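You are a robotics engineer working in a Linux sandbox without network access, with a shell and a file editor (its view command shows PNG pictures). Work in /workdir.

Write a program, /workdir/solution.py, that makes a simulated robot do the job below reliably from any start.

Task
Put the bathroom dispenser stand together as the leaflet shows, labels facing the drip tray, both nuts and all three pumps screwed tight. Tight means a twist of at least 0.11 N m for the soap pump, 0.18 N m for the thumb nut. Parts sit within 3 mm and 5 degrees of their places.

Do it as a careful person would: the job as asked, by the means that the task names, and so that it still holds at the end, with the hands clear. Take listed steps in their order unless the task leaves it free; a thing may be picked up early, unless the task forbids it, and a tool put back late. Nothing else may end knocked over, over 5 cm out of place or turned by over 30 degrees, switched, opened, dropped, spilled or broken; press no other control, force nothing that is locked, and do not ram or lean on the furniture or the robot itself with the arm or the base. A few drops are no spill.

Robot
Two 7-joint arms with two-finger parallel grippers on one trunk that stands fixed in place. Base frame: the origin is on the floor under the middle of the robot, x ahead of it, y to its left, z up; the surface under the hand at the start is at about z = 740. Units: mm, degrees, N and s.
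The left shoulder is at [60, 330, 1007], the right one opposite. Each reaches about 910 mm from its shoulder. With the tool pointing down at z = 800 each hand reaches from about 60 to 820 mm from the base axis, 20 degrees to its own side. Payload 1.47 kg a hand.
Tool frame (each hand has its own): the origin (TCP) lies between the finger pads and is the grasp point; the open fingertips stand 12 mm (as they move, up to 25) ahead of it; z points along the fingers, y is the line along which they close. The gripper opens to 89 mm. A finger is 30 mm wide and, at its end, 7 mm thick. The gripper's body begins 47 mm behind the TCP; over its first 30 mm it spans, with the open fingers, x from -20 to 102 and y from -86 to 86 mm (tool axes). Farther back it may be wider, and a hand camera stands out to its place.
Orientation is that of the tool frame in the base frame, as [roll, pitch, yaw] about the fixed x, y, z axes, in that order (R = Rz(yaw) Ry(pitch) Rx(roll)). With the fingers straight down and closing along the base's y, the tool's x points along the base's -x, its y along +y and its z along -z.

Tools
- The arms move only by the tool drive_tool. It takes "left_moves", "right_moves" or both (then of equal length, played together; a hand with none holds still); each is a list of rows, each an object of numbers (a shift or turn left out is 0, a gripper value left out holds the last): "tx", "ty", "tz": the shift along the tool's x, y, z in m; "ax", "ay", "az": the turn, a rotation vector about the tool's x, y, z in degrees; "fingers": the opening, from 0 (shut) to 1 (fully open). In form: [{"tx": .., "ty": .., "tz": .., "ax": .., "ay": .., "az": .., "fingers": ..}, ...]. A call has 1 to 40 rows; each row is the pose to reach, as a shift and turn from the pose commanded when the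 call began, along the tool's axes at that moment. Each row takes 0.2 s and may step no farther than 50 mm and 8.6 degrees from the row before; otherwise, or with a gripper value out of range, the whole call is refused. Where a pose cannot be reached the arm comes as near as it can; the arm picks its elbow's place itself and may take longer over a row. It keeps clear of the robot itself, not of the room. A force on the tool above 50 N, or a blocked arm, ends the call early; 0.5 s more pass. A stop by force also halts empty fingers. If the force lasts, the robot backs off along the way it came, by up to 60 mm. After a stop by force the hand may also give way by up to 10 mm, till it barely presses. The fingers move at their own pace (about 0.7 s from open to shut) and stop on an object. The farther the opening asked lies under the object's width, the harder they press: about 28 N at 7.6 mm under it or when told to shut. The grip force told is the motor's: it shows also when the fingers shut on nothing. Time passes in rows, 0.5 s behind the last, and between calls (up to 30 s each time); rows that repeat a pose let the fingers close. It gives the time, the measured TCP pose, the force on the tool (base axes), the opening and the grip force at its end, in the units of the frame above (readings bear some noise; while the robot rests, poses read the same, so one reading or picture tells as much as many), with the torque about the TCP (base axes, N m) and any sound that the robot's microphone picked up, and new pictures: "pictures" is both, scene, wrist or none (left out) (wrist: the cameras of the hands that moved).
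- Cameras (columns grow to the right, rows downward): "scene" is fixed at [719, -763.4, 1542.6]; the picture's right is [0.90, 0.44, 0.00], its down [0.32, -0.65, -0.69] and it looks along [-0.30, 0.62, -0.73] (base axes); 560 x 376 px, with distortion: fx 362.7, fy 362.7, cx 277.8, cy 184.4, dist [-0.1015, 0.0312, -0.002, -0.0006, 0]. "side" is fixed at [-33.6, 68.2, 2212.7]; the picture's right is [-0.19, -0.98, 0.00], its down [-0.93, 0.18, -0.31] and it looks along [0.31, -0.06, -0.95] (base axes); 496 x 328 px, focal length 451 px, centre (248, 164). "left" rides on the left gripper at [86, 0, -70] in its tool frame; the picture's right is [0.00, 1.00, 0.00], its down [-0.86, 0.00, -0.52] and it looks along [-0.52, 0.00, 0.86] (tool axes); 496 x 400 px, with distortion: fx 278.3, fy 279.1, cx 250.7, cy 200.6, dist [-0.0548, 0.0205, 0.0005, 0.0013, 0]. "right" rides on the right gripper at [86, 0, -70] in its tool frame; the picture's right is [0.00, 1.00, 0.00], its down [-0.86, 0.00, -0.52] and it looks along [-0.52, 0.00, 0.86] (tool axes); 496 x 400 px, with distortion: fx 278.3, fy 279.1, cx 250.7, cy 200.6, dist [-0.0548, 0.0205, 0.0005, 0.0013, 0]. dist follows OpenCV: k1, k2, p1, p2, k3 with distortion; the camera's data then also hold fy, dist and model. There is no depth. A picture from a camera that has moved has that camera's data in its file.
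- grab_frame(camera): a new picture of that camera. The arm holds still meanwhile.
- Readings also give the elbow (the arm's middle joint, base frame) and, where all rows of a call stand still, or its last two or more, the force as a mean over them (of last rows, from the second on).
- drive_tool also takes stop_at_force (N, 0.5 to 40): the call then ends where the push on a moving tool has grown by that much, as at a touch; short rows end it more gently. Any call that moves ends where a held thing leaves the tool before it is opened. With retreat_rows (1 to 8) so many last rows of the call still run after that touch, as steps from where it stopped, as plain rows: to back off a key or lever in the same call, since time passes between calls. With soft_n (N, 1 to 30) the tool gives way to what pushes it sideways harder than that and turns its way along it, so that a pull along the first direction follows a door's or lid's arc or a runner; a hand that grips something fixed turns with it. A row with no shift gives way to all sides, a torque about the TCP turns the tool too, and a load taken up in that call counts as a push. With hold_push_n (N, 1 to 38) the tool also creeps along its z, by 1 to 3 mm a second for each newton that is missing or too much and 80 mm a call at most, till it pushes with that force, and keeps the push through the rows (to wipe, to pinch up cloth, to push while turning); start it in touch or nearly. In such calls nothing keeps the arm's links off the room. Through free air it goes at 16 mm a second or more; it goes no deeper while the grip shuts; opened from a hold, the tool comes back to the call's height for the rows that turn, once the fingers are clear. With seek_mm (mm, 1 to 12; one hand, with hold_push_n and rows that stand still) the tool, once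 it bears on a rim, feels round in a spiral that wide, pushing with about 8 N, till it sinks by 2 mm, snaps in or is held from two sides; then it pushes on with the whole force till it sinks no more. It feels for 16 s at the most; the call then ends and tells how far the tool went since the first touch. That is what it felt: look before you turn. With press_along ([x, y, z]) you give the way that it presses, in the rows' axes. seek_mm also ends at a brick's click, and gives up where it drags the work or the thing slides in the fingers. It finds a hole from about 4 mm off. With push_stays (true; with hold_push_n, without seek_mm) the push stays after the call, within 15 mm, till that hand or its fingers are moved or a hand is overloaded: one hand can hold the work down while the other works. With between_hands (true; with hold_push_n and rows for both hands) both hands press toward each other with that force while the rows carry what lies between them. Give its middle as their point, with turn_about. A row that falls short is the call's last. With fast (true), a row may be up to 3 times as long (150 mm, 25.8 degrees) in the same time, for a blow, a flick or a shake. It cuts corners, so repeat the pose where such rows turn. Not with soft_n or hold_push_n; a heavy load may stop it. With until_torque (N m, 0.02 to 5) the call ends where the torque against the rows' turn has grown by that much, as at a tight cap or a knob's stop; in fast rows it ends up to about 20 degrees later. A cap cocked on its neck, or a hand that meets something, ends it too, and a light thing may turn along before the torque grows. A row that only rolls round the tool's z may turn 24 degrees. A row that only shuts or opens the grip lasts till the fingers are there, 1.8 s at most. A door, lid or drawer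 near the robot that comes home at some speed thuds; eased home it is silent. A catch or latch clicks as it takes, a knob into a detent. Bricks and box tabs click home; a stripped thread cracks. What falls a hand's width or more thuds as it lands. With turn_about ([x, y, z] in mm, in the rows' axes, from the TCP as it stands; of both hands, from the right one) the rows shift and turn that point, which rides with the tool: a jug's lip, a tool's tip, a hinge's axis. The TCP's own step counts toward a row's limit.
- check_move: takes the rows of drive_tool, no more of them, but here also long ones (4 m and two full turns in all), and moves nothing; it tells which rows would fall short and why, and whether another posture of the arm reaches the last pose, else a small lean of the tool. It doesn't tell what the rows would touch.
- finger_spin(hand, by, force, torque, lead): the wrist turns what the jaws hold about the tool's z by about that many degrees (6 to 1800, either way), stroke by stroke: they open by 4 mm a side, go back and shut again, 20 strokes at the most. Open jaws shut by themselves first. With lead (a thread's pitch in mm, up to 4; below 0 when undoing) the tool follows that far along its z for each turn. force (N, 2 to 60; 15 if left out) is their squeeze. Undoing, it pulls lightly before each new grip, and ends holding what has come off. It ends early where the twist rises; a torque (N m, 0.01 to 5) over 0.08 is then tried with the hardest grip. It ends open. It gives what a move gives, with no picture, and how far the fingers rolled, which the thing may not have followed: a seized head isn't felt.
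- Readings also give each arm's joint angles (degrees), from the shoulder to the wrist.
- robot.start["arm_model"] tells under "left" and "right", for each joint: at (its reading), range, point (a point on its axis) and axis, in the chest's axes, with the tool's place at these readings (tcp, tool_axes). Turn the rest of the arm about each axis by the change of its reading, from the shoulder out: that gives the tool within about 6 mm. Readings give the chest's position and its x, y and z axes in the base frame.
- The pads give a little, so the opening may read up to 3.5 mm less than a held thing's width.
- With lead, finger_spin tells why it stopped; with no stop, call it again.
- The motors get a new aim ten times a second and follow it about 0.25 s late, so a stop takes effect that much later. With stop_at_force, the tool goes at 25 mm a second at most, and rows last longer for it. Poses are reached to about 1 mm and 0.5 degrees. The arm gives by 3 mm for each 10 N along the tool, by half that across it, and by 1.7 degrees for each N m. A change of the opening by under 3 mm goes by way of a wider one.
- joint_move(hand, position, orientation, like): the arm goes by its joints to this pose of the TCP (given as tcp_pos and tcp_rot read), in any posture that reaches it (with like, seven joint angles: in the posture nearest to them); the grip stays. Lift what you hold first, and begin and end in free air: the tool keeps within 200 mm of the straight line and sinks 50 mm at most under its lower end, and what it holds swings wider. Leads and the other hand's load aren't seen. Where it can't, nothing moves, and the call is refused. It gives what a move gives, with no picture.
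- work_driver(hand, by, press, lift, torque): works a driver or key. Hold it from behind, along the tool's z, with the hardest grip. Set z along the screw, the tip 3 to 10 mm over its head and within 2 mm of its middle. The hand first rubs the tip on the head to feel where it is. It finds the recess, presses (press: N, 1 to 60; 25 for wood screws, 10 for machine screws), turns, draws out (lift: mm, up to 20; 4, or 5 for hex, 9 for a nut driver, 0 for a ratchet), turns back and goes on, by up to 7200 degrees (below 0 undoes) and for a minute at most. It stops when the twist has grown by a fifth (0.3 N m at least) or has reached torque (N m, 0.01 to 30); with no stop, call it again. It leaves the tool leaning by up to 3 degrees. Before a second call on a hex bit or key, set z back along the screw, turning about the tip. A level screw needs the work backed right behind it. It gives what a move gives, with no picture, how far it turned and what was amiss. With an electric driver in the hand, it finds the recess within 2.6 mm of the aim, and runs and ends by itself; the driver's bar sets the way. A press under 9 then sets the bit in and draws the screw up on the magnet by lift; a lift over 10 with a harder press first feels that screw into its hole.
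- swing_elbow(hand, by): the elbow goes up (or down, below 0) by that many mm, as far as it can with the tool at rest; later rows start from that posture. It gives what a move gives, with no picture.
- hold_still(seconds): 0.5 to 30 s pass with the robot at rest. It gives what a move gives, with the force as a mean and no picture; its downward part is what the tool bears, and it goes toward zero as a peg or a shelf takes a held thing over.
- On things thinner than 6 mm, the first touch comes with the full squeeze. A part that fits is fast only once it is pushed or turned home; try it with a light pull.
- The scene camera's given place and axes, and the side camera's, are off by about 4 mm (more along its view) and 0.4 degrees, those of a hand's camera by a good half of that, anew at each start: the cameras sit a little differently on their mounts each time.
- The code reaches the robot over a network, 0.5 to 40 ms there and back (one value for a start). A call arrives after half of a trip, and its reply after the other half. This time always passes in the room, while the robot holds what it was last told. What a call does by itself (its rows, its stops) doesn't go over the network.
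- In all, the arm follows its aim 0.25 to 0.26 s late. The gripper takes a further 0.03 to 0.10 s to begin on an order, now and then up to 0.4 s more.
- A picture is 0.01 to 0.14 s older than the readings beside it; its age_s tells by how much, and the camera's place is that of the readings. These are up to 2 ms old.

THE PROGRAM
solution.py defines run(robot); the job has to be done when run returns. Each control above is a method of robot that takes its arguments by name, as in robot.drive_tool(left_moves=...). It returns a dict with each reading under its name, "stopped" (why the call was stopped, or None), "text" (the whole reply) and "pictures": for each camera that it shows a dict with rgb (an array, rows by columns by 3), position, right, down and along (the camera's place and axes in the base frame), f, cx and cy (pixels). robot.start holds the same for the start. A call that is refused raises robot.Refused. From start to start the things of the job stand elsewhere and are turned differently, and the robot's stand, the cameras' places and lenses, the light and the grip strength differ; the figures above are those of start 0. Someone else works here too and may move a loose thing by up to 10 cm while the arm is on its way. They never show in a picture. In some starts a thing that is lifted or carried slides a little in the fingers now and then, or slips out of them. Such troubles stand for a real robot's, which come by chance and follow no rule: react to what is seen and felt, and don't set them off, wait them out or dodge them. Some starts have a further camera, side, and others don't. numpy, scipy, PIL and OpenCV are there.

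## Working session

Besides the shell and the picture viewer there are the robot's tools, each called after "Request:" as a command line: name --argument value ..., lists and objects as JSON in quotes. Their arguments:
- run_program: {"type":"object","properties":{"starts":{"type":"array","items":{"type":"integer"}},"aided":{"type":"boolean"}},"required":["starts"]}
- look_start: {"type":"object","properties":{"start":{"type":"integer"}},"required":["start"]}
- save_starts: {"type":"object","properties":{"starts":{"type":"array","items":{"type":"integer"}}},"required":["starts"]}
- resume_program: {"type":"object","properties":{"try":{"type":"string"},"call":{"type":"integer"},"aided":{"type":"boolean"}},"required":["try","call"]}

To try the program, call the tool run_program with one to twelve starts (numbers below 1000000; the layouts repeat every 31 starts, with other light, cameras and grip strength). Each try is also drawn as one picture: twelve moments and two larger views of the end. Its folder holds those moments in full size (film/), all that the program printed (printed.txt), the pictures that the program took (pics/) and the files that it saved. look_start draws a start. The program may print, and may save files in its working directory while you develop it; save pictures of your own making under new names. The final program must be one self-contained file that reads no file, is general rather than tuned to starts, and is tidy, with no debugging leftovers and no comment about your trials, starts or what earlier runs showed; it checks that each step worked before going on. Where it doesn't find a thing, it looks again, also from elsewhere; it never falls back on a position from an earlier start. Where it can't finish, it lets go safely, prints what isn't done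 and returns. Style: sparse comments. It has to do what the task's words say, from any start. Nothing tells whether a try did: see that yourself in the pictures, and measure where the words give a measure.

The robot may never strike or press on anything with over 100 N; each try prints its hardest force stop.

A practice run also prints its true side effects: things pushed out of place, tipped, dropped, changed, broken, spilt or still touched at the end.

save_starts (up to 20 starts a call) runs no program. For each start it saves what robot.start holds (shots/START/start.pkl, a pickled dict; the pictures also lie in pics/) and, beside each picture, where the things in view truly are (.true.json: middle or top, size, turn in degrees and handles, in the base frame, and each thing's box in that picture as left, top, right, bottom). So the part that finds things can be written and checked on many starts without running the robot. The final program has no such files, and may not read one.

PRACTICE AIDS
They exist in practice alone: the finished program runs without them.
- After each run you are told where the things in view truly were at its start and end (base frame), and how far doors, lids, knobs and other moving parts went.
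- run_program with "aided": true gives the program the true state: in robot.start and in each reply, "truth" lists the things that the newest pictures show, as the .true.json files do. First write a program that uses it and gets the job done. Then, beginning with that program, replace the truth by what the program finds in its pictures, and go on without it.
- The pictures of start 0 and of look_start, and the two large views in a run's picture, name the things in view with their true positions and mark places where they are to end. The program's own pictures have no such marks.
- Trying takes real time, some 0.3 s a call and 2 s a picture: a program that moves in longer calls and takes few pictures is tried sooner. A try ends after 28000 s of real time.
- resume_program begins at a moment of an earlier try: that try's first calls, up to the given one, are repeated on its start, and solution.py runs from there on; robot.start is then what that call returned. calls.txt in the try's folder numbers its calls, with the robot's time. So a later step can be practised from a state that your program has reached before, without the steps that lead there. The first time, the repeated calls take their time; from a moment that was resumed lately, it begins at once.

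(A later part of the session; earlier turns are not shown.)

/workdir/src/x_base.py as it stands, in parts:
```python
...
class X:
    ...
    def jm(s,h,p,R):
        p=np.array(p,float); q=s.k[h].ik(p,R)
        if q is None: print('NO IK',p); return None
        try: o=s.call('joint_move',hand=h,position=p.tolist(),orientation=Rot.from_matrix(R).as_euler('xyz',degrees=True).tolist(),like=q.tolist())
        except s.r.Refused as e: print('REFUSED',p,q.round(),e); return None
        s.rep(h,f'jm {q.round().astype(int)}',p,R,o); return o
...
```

View /workdir/view/a.png

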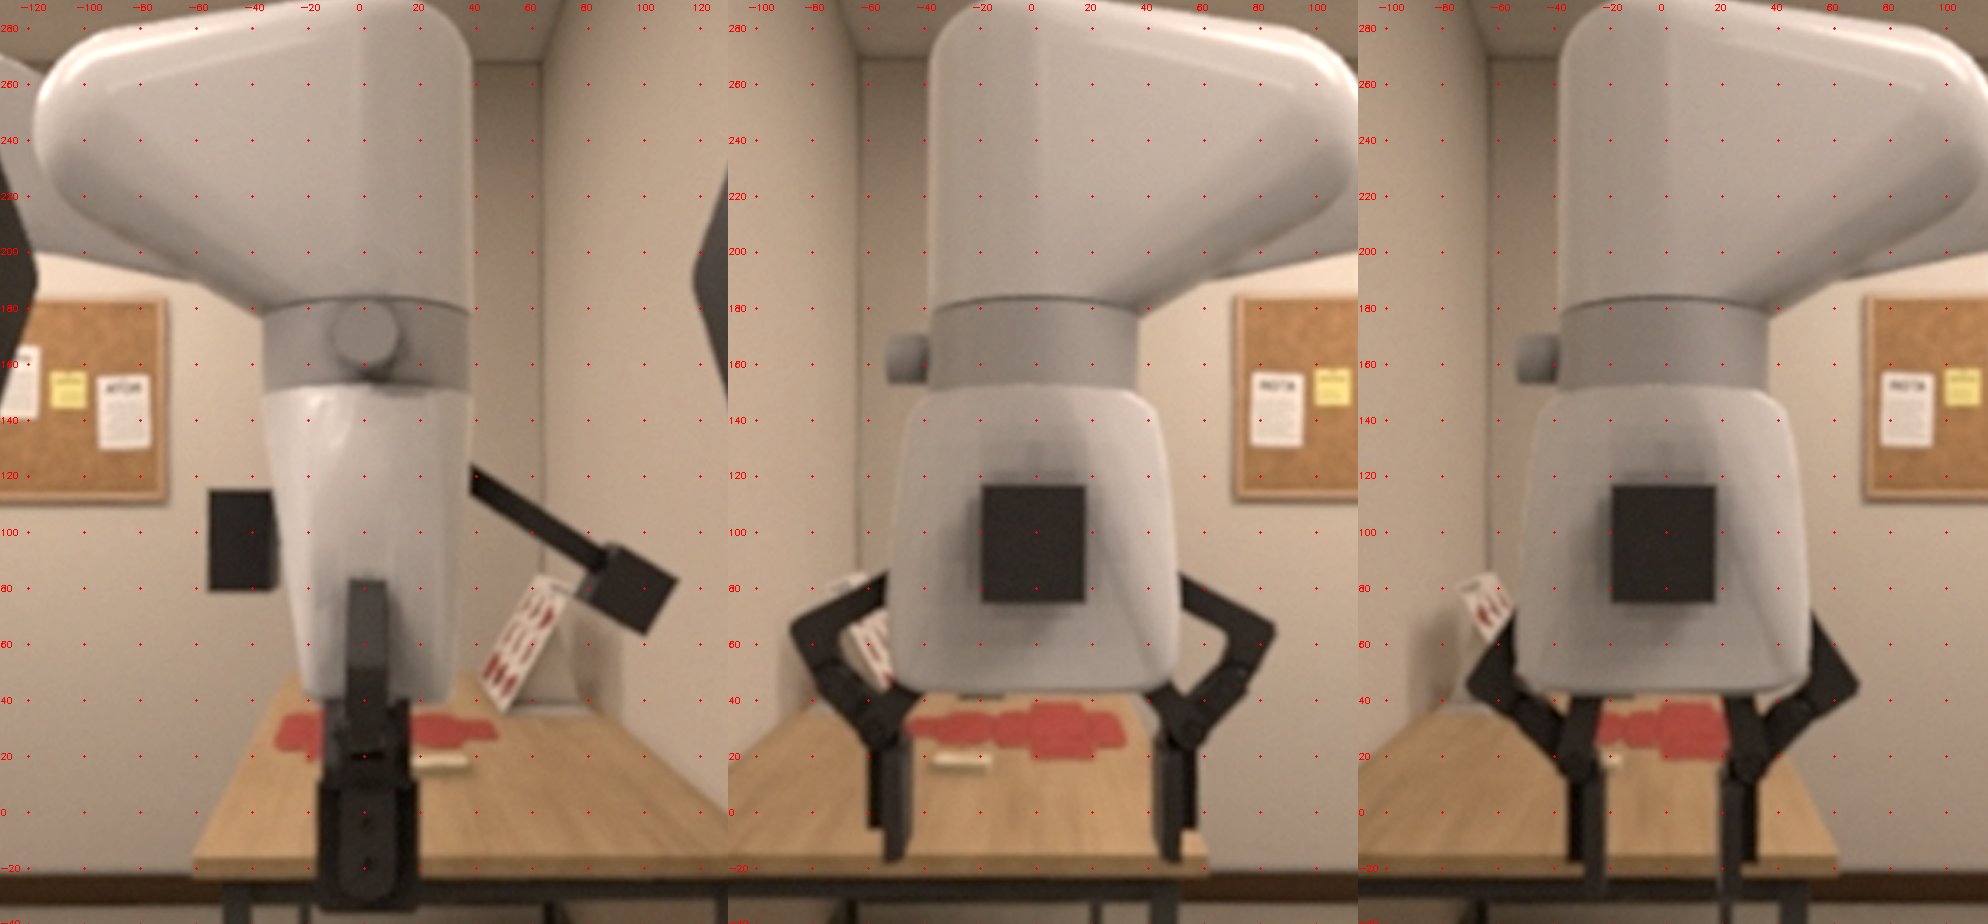

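```bash
cd /workdir; cat > src/p1_geometry.py <<'E'
"""Assembles the bathroom dispenser stand. Units: mm, degrees, N; poses are 4 x 4 matrices."""
import itertools

import cv2
import numpy as np
from scipy import ndimage
from scipy.spatial.transform import Rotation

TABLE = 740.0
UP = np.array([0.0, 0.0, 1.0])


class Trouble(Exception):
    """A step did not work."""


# ---------------------------------------------------------------- poses

def norm(v):
    return np.linalg.norm(v, axis=-1)


def unit(v):
    v = np.asarray(v, float)
    return v / np.maximum(norm(v), 1e-9)[..., None]


def frame(axes=np.eye(3), origin=(0, 0, 0)):
    pose = np.eye(4)
    pose[:3, :3], pose[:3, 3] = axes, origin
    return pose


def shift(x=0, y=0, z=0):
    return frame(origin=(x, y, z))


def turn(x=0, y=0, z=0):
    return frame(Rotation.from_rotvec([x, y, z], degrees=True).as_matrix())


def upright(x, y, yaw=0, z=TABLE):
    return shift(x, y, z) @ turn(z=yaw)


def inverse(pose):
    return frame(pose[:3, :3].T, -pose[:3, :3].T @ pose[:3, 3])


def apply(pose, points):
    return np.asarray(points, float) @ pose[:3, :3].T + pose[:3, 3]


def rotation_between(a, b):
    return Rotation.from_matrix(b[:3, :3] @ a[:3, :3].T).as_rotvec(degrees=True)


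def yaw_of(pose):
    return np.degrees(np.arctan2(pose[1, 0], pose[0, 0]))


def angle_between(a, b):
    return np.degrees(np.arccos(np.clip(unit(a) @ unit(b), -1, 1)))


def nudged(pose, twist):
    """The pose shifted, and turned about its own origin, in base axes."""
    return frame(turn(*twist[3:])[:3, :3] @ pose[:3, :3], pose[:3, 3] + twist[:3])


def blend(a, b, part):
    return nudged(a, part * np.r_[b[:3, 3] - a[:3, 3], rotation_between(a, b)])


def aimed(z, x):
    """Axes with this z, and with x as near to the given one as can be."""
    z = unit(z)
    y = unit(np.cross(z, x))
    return np.c_[np.cross(y, z), y, z]


def lattice(*axes):
    return np.array(list(itertools.product(*axes)), float)


# ---------------------------------------------------------------- solids
# An outline is a set of rows: point, normal of the plane through eye and edge, tone.
# The tone is -1 where the inside is darker than the outside, 1 where lighter, else 0.

NO_EDGES = np.zeros((0, 7))


def edge_rows(points, tangents, outward, eye, tone):
    normals = unit(np.cross(points - eye, tangents))
    normals *= np.where(np.sum(normals * outward, -1) < 0, -1, 1)[:, None]
    return np.c_[points, normals, np.full(len(points), tone)]


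def line_rows(a, b, outward, eye, tone, gap):
    count = max(1, int(norm(b - a) / gap))
    parts = (np.arange(count)[:, None] + 0.5) / count
    return edge_rows(a + parts * (b - a), b - a, outward, eye, tone)


def circle(count):
    angles = np.arange(count) * 2 * np.pi / count
    return np.c_[np.cos(angles), np.sin(angles), np.zeros(count)]


class Box:
    def __init__(self, x, y, z, tone=0, fillet=0, edges=True):
        spans = np.array([s if np.ndim(s) else (-s, s) for s in (x, y, z)], float)
        self.mid, self.half = spans.mean(1), np.ptp(spans, axis=1) / 2
        self.tone, self.fillet, self.edges = tone, fillet, edges
        self.corners = self.mid + self.half * lattice(*[(-1, 1)] * 3)

    def distance(self, points):
        d = np.abs(points - self.mid) - self.half
        return norm(np.maximum(d, 0)) + np.minimum(d.max(-1), 0)

    def hides(self, eye, points):
        half = self.half - min(0.4 + 0.6 * self.fillet, 0.8 * self.half.min())
        rays = points - eye + 1e-9
        a, b = (self.mid - half - eye) / rays, (self.mid + half - eye) / rays
        return np.maximum(np.minimum(a, b).max(1), 0) < np.minimum(np.maximum(a, b).min(1), 1)

    def outline(self, eye, gap):
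        rows, core, axes = [NO_EDGES], self.half - self.fillet, np.eye(3)
        for k, si, sj in itertools.product(range(3 * self.edges), (-1, 1), (-1, 1)):
            ni, nj = si * axes[k - 1], sj * axes[k - 2]
            mid, along = self.mid + (ni + nj) * core, axes[k] * core
            facing = sum(n @ (eye - mid) > 0 for n in (ni, nj))
            if facing == 1 or facing == 2 and not self.fillet:
                new = line_rows(mid - along, mid + along, ni + nj, eye, self.tone * (facing == 1), gap)
                new[:, :3] += self.fillet * new[:, 3:6]
                rows.append(new)
        return np.vstack(rows)

    def skin(self, gap):
        points = lattice(*[np.linspace(-h, h, int(2 * h / gap) + 2) for h in self.half])
        return self.mid + points[np.isclose(np.abs(points), self.half).any(1)]


class Cylinder:
    def __init__(self, radius, z, x=0, y=0, tone=0, edges=True):
        self.radius, self.mid, self.half = radius, np.array([x, y, np.mean(z)]), np.ptp(z) / 2
        self.tone, self.edges = tone, edges
        self.corners = np.vstack([self.mid + radius * circle(16) + s * self.half * UP for s in (-1, 1)])

    def distance(self, points):
        p = points - self.mid
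        r, z = norm(p[..., :2]) - self.radius, np.abs(p[..., 2]) - self.half
        return np.hypot(np.maximum(r, 0), np.maximum(z, 0)) + np.minimum(np.maximum(r, z), 0)

    def hides(self, eye, points):
        o, rays = eye - self.mid, points - eye + 1e-9
        a, b = np.sum(rays[:, :2] ** 2, 1), rays[:, :2] @ o[:2]
        root = np.sqrt(np.maximum(b * b - a * (o[:2] @ o[:2] - (self.radius - 0.4) ** 2), 0))
        caps = (np.array([[-1], [1]]) * (self.half - 0.4) - o[2]) / rays[:, 2]
        enter = np.maximum(np.maximum((-b - root) / a, caps.min(0)), 0)
        return enter < np.minimum(np.minimum((-b + root) / a, caps.max(0)), 1)

    def outline(self, eye, gap):
        rows, o = [NO_EDGES], eye - self.mid
        if not self.edges:
            return NO_EDGES
        ring = circle(max(10, int(6.3 * self.radius / gap)))
        for s in (-1, 1):
            points = self.mid + self.radius * ring + s * self.half * UP
            side, cap = ring @ o > self.radius, s * o[2] > self.half
            new = edge_rows(points, np.cross(UP, ring), ring + s * UP, eye, self.tone)
            rows.append(new[(side != cap) | (cap and not self.tone)])
            if norm(o[:2]) > self.radius:
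                a = np.arctan2(o[1], o[0]) + s * np.arccos(self.radius / norm(o[:2]))
                out = np.array([np.cos(a), np.sin(a), 0])
                mid = self.mid + self.radius * out
                rows.append(line_rows(mid - self.half * UP, mid + self.half * UP, out, eye, self.tone, gap))
        return np.vstack(rows)

    def skin(self, gap):
        ring = circle(max(4, int(6.3 * self.radius / gap) + 1)) * self.radius
        levels = np.linspace(-self.half, self.half, int(2 * self.half / gap) + 2)
        return np.vstack([self.mid + ring + z * UP for z in levels])


class Ring:
    """A round edge on a face that looks up."""

    def __init__(self, radius, z, x=0, y=0, tone=0):
        self.radius, self.mid, self.tone = radius, np.array([x, y, z]), tone

    def outline(self, eye, gap):
        if eye[2] < self.mid[2]:
            return NO_EDGES
        ring = circle(max(10, int(6.3 * self.radius / gap)))
        return edge_rows(self.mid + self.radius * ring, np.cross(UP, ring), ring, eye, self.tone)


class Patch:
    """A rectangular edge on a face; it shows from the side that u x v points to."""

    def __init__(self, mid, u, v, tone=0):
        self.mid, self.u, self.v = (np.array(a, float) for a in (mid, u, v))
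        self.tone = tone

    def outline(self, eye, gap):
        if unit(np.cross(self.u, self.v)) @ unit(eye - self.mid) < 0.2:
            return NO_EDGES
        sides = [(s * a, b) for a, b in ((self.u, self.v), (self.v, self.u)) for s in (-1, 1)]
        return np.vstack([line_rows(self.mid + a - b, self.mid + a + b, a, eye, self.tone, gap) for a, b in sides])


class Thing:
    def __init__(self, name, solids, marks=(), pose=None):
        self.name, self.solids, self.marks, self.pose = name, solids, list(marks), pose
        corners = np.vstack([s.corners for s in solids])
        self.bounds = Box(*np.c_[corners.min(0), corners.max(0)])

    @property
    def middle(self):
        return apply(self.pose, self.bounds.mid)

    def distance(self, points, within=np.inf):
        local = apply(inverse(self.pose), points)
        d = self.bounds.distance(local)
        near = d < within
        if near.any():
            d[near] = np.min([s.distance(local[near]) for s in self.solids], 0)
        return d

    def hides(self, eye, points):
        back = inverse(self.pose)
        eye, points = apply(back, eye), apply(back, points)
        hidden = self.bounds.hides(eye, points)
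        if hidden.any():
            hidden[hidden] = np.any([s.hides(eye, points[hidden]) for s in self.solids], 0)
        return hidden

    def outline(self, eye, gap):
        eye = apply(inverse(self.pose), eye)
        rows = np.vstack([part.outline(eye, gap) for part in self.solids + self.marks])
        return np.c_[apply(self.pose, rows[:, :3]), rows[:, 3:6] @ self.pose[:3, :3].T, rows[:, 6]]

    def skin(self, gap):
        return np.vstack([s.skin(gap) for s in self.solids])

E
cat > src/p3_fit.py <<'E'

# ---------------------------------------------------------------- pictures

class View:
    """A picture without distortion. Its camera's mount error is shared, and is refined in place."""

    def __init__(self, picture, mount, tool=None, opening=0):
        self.focal = np.array([picture["f"], picture.get("fy", picture["f"])])
        self.centre = np.array([picture["cx"], picture["cy"]])
        rgb = np.asarray(picture["rgb"])
        self.size = np.array(rgb.shape[1::-1])
        matrix = np.vstack([np.c_[np.diag(self.focal), self.centre], UP])
        maps = cv2.initUndistortRectifyMap(matrix, np.array(picture.get("dist", np.zeros(5)), float), None,
                                           matrix, tuple(self.size), cv2.CV_32FC1)
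        self.rgb = cv2.remap(rgb.astype(np.float32), *maps, cv2.INTER_CUBIC, borderMode=cv2.BORDER_REPLICATE)
        self.rgb = np.maximum(self.rgb, 0)
        self.log = np.log(cv2.GaussianBlur(self.rgb, (0, 0), 0.6) + 30)
        self.given = frame(aimed(picture["along"], picture["right"]), picture["position"])
        self.mount, self.tool = mount, tool
        self.free = np.zeros(rgb.shape[:2], np.float32)
        self.free[3:-3, 3:-3] = 1
        if tool is not None:
            for hull in finger_hulls(opening):
                self.paint(self.free, apply(tool, hull), 0, grow=4)

    @property
    def pose(self):
        return self.given @ shift(*self.mount[:3]) @ turn(*self.mount[3:])

    @property
    def eye(self):
        return self.pose[:3, 3]

    def project(self, points):
        local = apply(inverse(self.pose), points)
        return local[..., :2] / np.maximum(local[..., 2:], 5) * self.focal + self.centre

    def rays(self, pixels):
        flat = (np.asarray(pixels, float) - self.centre) / self.focal
        return unit(np.concatenate([flat, np.ones_like(flat[..., :1])], -1)) @ self.pose[:3, :3].T

    def paint(self, image, corners, value, grow=0):
        hull = cv2.convexHull(np.round(self.project(corners) * 8).astype(np.int32))
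        cv2.fillConvexPoly(image, hull, value, shift=3)
        if grow:
            cv2.polylines(image, [hull], True, value, 2 * grow, shift=3)

    def sees(self, points, blockers):
        seen = sample(self.free, self.project(points)) > 0.9
        for thing in blockers:
            if seen.any():
                seen[seen] = ~thing.hides(self.eye, points[seen])
        return seen


def sample(image, pixels):
    shape = pixels.shape[:-1]
    flat = pixels.reshape(-1, 2).astype(np.float32)
    padded = np.pad(flat, ((0, 256 - len(flat) % 256), (0, 0))).reshape(-1, 256, 2)
    values = cv2.remap(image, padded, None, cv2.INTER_LINEAR).reshape(-1, *image.shape[2:])
    return values[:len(flat)].reshape(shape + image.shape[2:])


class EdgeMatch:
    """The steps in brightness or colour that lie across a thing's visible edges in one view."""

    def __init__(self, thing, view, blockers, reach, own=False):
        pose = view.pose
        eye = pose[:3, 3]
        rows = thing.outline(eye, max(1.5, 4 * norm(thing.middle - eye) / view.focal[0]))
        if own:
            rows = rows[~thing.hides(eye, rows[:, :3])]
        else:
            rows = rows[view.sees(rows[:, :3], [thing] + [b for b in blockers if b is not thing])]
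        self.points, normals, tones = rows[:, :3], rows[:, 3:6], rows[:, 6:]
        local, local_normals = apply(inverse(pose), self.points), normals @ pose[:3, :3]
        across = unit(local_normals[:, :2])
        scale = (view.focal[0] / local[:, 2] / norm(local_normals[:, :2]))[:, None]
        lever = np.radians(np.cross(self.points - thing.pose[:3, 3], normals))
        self.by_pose = scale * np.c_[normals, lever]
        self.by_mount = -scale * np.c_[local_normals, np.radians(np.cross(local, local_normals))]

        pitch = 0.7
        steps = np.arange(-reach - 2, reach + 2.01, pitch)
        pixels = view.project(self.points)[:, None] + steps[:, None] * across[:, None]
        along = across[:, None, ::-1] * [1, -1]
        profile = np.mean([sample(view.log, pixels + k * along) for k in (-1.2, 0, 1.2)], 0)
        slope = (profile[:, 2:] - profile[:, :-2]) / (2 * pitch)
        size = norm(slope) / np.sqrt(3) * (tones * slope.sum(-1) <= 0)
        before, at, after = size[:, :-2], size[:, 1:-1], size[:, 2:]
        peak = (at > before) & (at >= after)
        if not own:
            peak &= sample(view.free, pixels[:, 2:-2]) > 0.5
        self.offsets = steps[2:-2] + pitch * 0.5 * (before - after) / np.minimum(before - 2 * at + after, -1e-9) * peak
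        self.strength = peak * at ** 2 / (at ** 2 + 0.04 ** 2)

    def support(self, width=1.0):
        return np.max(self.strength * np.exp(-0.5 * (self.offsets / width) ** 2), 1, initial=0)

    def pull(self, moved, width):
        misses = self.offsets - moved[:, None]
        weights = self.strength * np.exp(-0.5 * (misses / width) ** 2)
        total = weights.sum(1)
        return (weights * self.offsets).sum(1) / (total + 1e-9), total / (total + 0.15)


def freedom(shifts, turns, axes=np.eye(3)):
    """How far a pose may be off along and about these axes, as a basis of twists."""
    return np.kron(np.eye(2), axes) * np.r_[shifts, turns]


FLAT = freedom((20, 20, 0), (0, 0, 15))
MOUNT_SPREAD = np.array([2.0, 2.0, 2.0, 0.2, 0.2, 0.2])


def fit(thing, views, blockers, basis=FLAT, widths=(4, 2, 1)):
    """Moves the thing till its edges meet those in the views; gives the part of them that is borne out."""
    total = np.zeros(basis.shape[1])
    for width in widths:
        matches = [EdgeMatch(thing, view, blockers, 2.5 * width) for view in views]
        step = np.zeros_like(total)
        for _ in range(8):
            normal, right = np.eye(len(step)), -total
            for match in matches:
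                jacobian = match.by_pose @ basis
                target, weight = match.pull(jacobian @ step, width)
                weighted = jacobian.T * weight / (1 + width) ** 2
                normal, right = normal + weighted @ jacobian, right + weighted @ target
            step = np.linalg.solve(normal, right)
        thing.pose, total = nudged(thing.pose, basis @ step), total + step
    return edge_support(thing, views, blockers)


def edge_support(thing, views, blockers):
    support = np.concatenate([EdgeMatch(thing, view, blockers, 2).support() for view in views])
    return support.sum() / (len(support) + 5)


def calibrate(things, views, blockers, fingers=(), widths=(2, 1.2, 0.8, 0.8)):
    """Refines the cameras' mounts together with the poses of things that stand on the table."""
    mounts = list({id(view.mount): view.mount for view in views}.values())
    count = 6 * (len(things) + len(mounts))
    slot = {id(item): slice(6 * i, 6 * i + 6) for i, item in enumerate(list(things) + mounts)}
    for width in widths:
        pairs = [(t, v, EdgeMatch(t, v, blockers, 2.5 * width)) for t in things for v in views]
        pairs += [(None, v, EdgeMatch(shut_fingers(v.tool), v, (), 4 * width, own=True)) for v in fingers]
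        step = np.zeros(count)
        for _ in range(8):
            normal, right = np.eye(count), np.zeros(count)
            for mount in mounts:
                right[slot[id(mount)]] = -mount / MOUNT_SPREAD
            for thing, view, match in pairs:
                jacobian = np.zeros((len(match.points), count))
                jacobian[:, slot[id(view.mount)]] = match.by_mount * MOUNT_SPREAD
                if thing:
                    jacobian[:, slot[id(thing)]] = match.by_pose @ FLAT
                target, weight = match.pull(jacobian @ step, width if thing else 1.5 * width)
                weighted = jacobian.T * weight / (1 + width) ** 2
                normal, right = normal + weighted @ jacobian, right + weighted @ target
            step = np.linalg.solve(normal, right)
        for thing in things:
            thing.pose = nudged(thing.pose, FLAT @ step[slot[id(thing)]])
        for mount in mounts:
            mount += MOUNT_SPREAD * step[slot[id(mount)]]

E
cat > src/p2_parts.py <<'E'

# ---------------------------------------------------------------- the parts
# Each stands on its own z = 0. On the stand, x runs from the first bottle to the last
# and -y points to the tray. A bottle's label and a pump's spout also look along -y.

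PLATE, ROW, PITCH, POSTS, POST_TOP, STUD_TOP, TRAY_ROW = 8.0, 23.0, 70.0, 124.0, 110.0, 126.0, -30.0


def make_stand():
    solids = [Box(142, 55, (0, PLATE)), Box(94, (TRAY_ROW - 21, TRAY_ROW + 21), (PLATE, 13), edges=False)]
    marks = [Patch((0, TRAY_ROW, 13), (93, 0, 0), (0, 20, 0))]
    for x in (-PITCH, 0, PITCH):
        solids.append(Box((x - 28.5, x + 28.5), (ROW - 28.5, ROW + 28.5), (PLATE, 29), edges=False))
        marks += [Patch((x, ROW, 29), (h, 0, 0), (0, h, 0)) for h in (26, 28.5)]
    for x in (-POSTS, POSTS):
        solids += [Cylinder(7, (PLATE, POST_TOP), x, ROW), Cylinder(4, (POST_TOP, STUD_TOP), x, ROW)]
    return Thing("stand", solids, marks)


def finger_reach(opening):
    """How far the fingertips stand ahead of the TCP."""
    return np.sqrt(55 ** 2 - (opening / 2 - 9) ** 2) - 30


def finger_hulls(opening):
    tip, y = finger_reach(opening), opening / 2
    hulls = [lattice((-15, 15), (y, y + 7), (tip - 14, tip)), lattice((-15, 15), (y, y + 14), (tip - 45, tip - 11)),
             np.vstack([lattice((-17, 17), (y, y + 21), (tip - 40, tip - 52)),
                        lattice((-17, 17), (8, 54 + 0.38 * opening), (-45,))])]
    return [hull * [1, side, 1] for hull in hulls for side in (-1, 1)]


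def shut_fingers(tool):
    return Thing("fingers", [Box(15, 7, (-20, 24.3), tone=-1)], pose=tool)

E
cat > tools/dev.py <<'E'
import sys,os,glob,pickle,json,time
import numpy as np, cv2
_src=''.join(open(f).read() for f in sorted(glob.glob('/workdir/src/p[0-9]*.py')))
open('/tmp/_lib.py','w').write(_src)
exec(compile(_src,'/tmp/_lib.py','exec'))
def snapf(d,i): return pickle.load(open(glob.glob(f'{d}/snap_{i:03d}_*.pkl')[0],'rb'))+(glob.glob(f'{d}/snap_{i:03d}_*.pkl')[0].split('_')[-1][:-4],)
def toolpose(L,h): return frame(Rotation.from_euler('xyz',L[h+'_tcp_rot'],degrees=True).as_matrix(),L[h+'_tcp_pos'])
def loadviews(d,idx,mounts=None):
    mounts=mounts if mounts is not None else {}
    out=[]
    for i in idx:
        P,L,c=snapf(d,i); m=mounts.setdefault(c,np.zeros(6))
        v=View(P,m,toolpose(L,c),L[c+'_grip_width']) if c in('left','right') else View(P,m)
        v.cam=c; v.L=L; out.append(v)
    return out
def draw(view,things,s=2,blockers=None,crop=None,mask=False,own=False):
    im=np.clip((view.rgb[...,::-1]/255.)**0.7*280,0,255).astype(np.uint8)
    if mask: im[view.free<.5]=im[view.free<.5]//2+np.array([60,0,0],np.uint8)
    im=cv2.resize(im,None,fx=s,fy=s,interpolation=cv2.INTER_CUBIC)
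    for t in things:
        m=EdgeMatch(t,view,things if blockers is None else blockers,2,own=own)
        for p,q in zip(view.project(m.points),m.support()):
            cv2.circle(im,tuple(np.round(((p+.5)*s-.5)*8).astype(int)),6,(0,int(255*min(1,q*2)),int(255*(1-q))),-1,cv2.LINE_AA,3)
    if crop is not None:
        c=(view.project(crop[0])*s).astype(int); h=crop[1]
        im=cv2.getRectSubPix(im,(2*h,2*crop[-1]),tuple(map(float,c)))
    return im
def montage(ims,cols,out):
    H=max(i.shape[0] for i in ims);W=max(i.shape[1] for i in ims)
    ims=[np.pad(i,((0,H-i.shape[0]),(0,W-i.shape[1]),(0,0))) for i in ims]
    while len(ims)%cols: ims.append(ims[0]*0)
    cv2.imwrite(out,np.vstack([np.hstack(ims[i:i+cols]) for i in range(0,len(ims),cols)]))
np.set_printoptions(suppress=True,linewidth=180,precision=2)
E
cat > /tmp/a.py <<'E'
exec(open('/workdir/tools/dev.py').read())
V=loadviews('runs/006_start0',list(range(10)))
s=make_stand(); s.pose=upright(570,-117,-164)@shift(0,1,0)
t=time.time();print(fit(s,V,[]),s.pose[:3,3],yaw_of(s.pose),time.time()-t)
calibrate([s],V,[],widths=(3,2,2,1.2,1.2,.8,.8)); print(V[0].mount,edge_support(s,V,[]),s.pose[:3,3],yaw_of(s.pose),time.time()-t)
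montage([draw(V[i],[s],2.4,mask=True,crop=([570,-117,790],480,400)) for i in (1,3,5,9)],2,'view/a.png')
E
python3 /tmp/a.py
```

```text
0.44960040308587623 [ 570.71 -114.83  740.  ] -165.10563926637104 0.6470842361450195
[ 1.5  -0.15 -0.72  0.41  0.14 -0.03] 0.5771373078060817 [ 571.06 -115.57  740.  ] -164.1718476934355 1.9643211364746094
```

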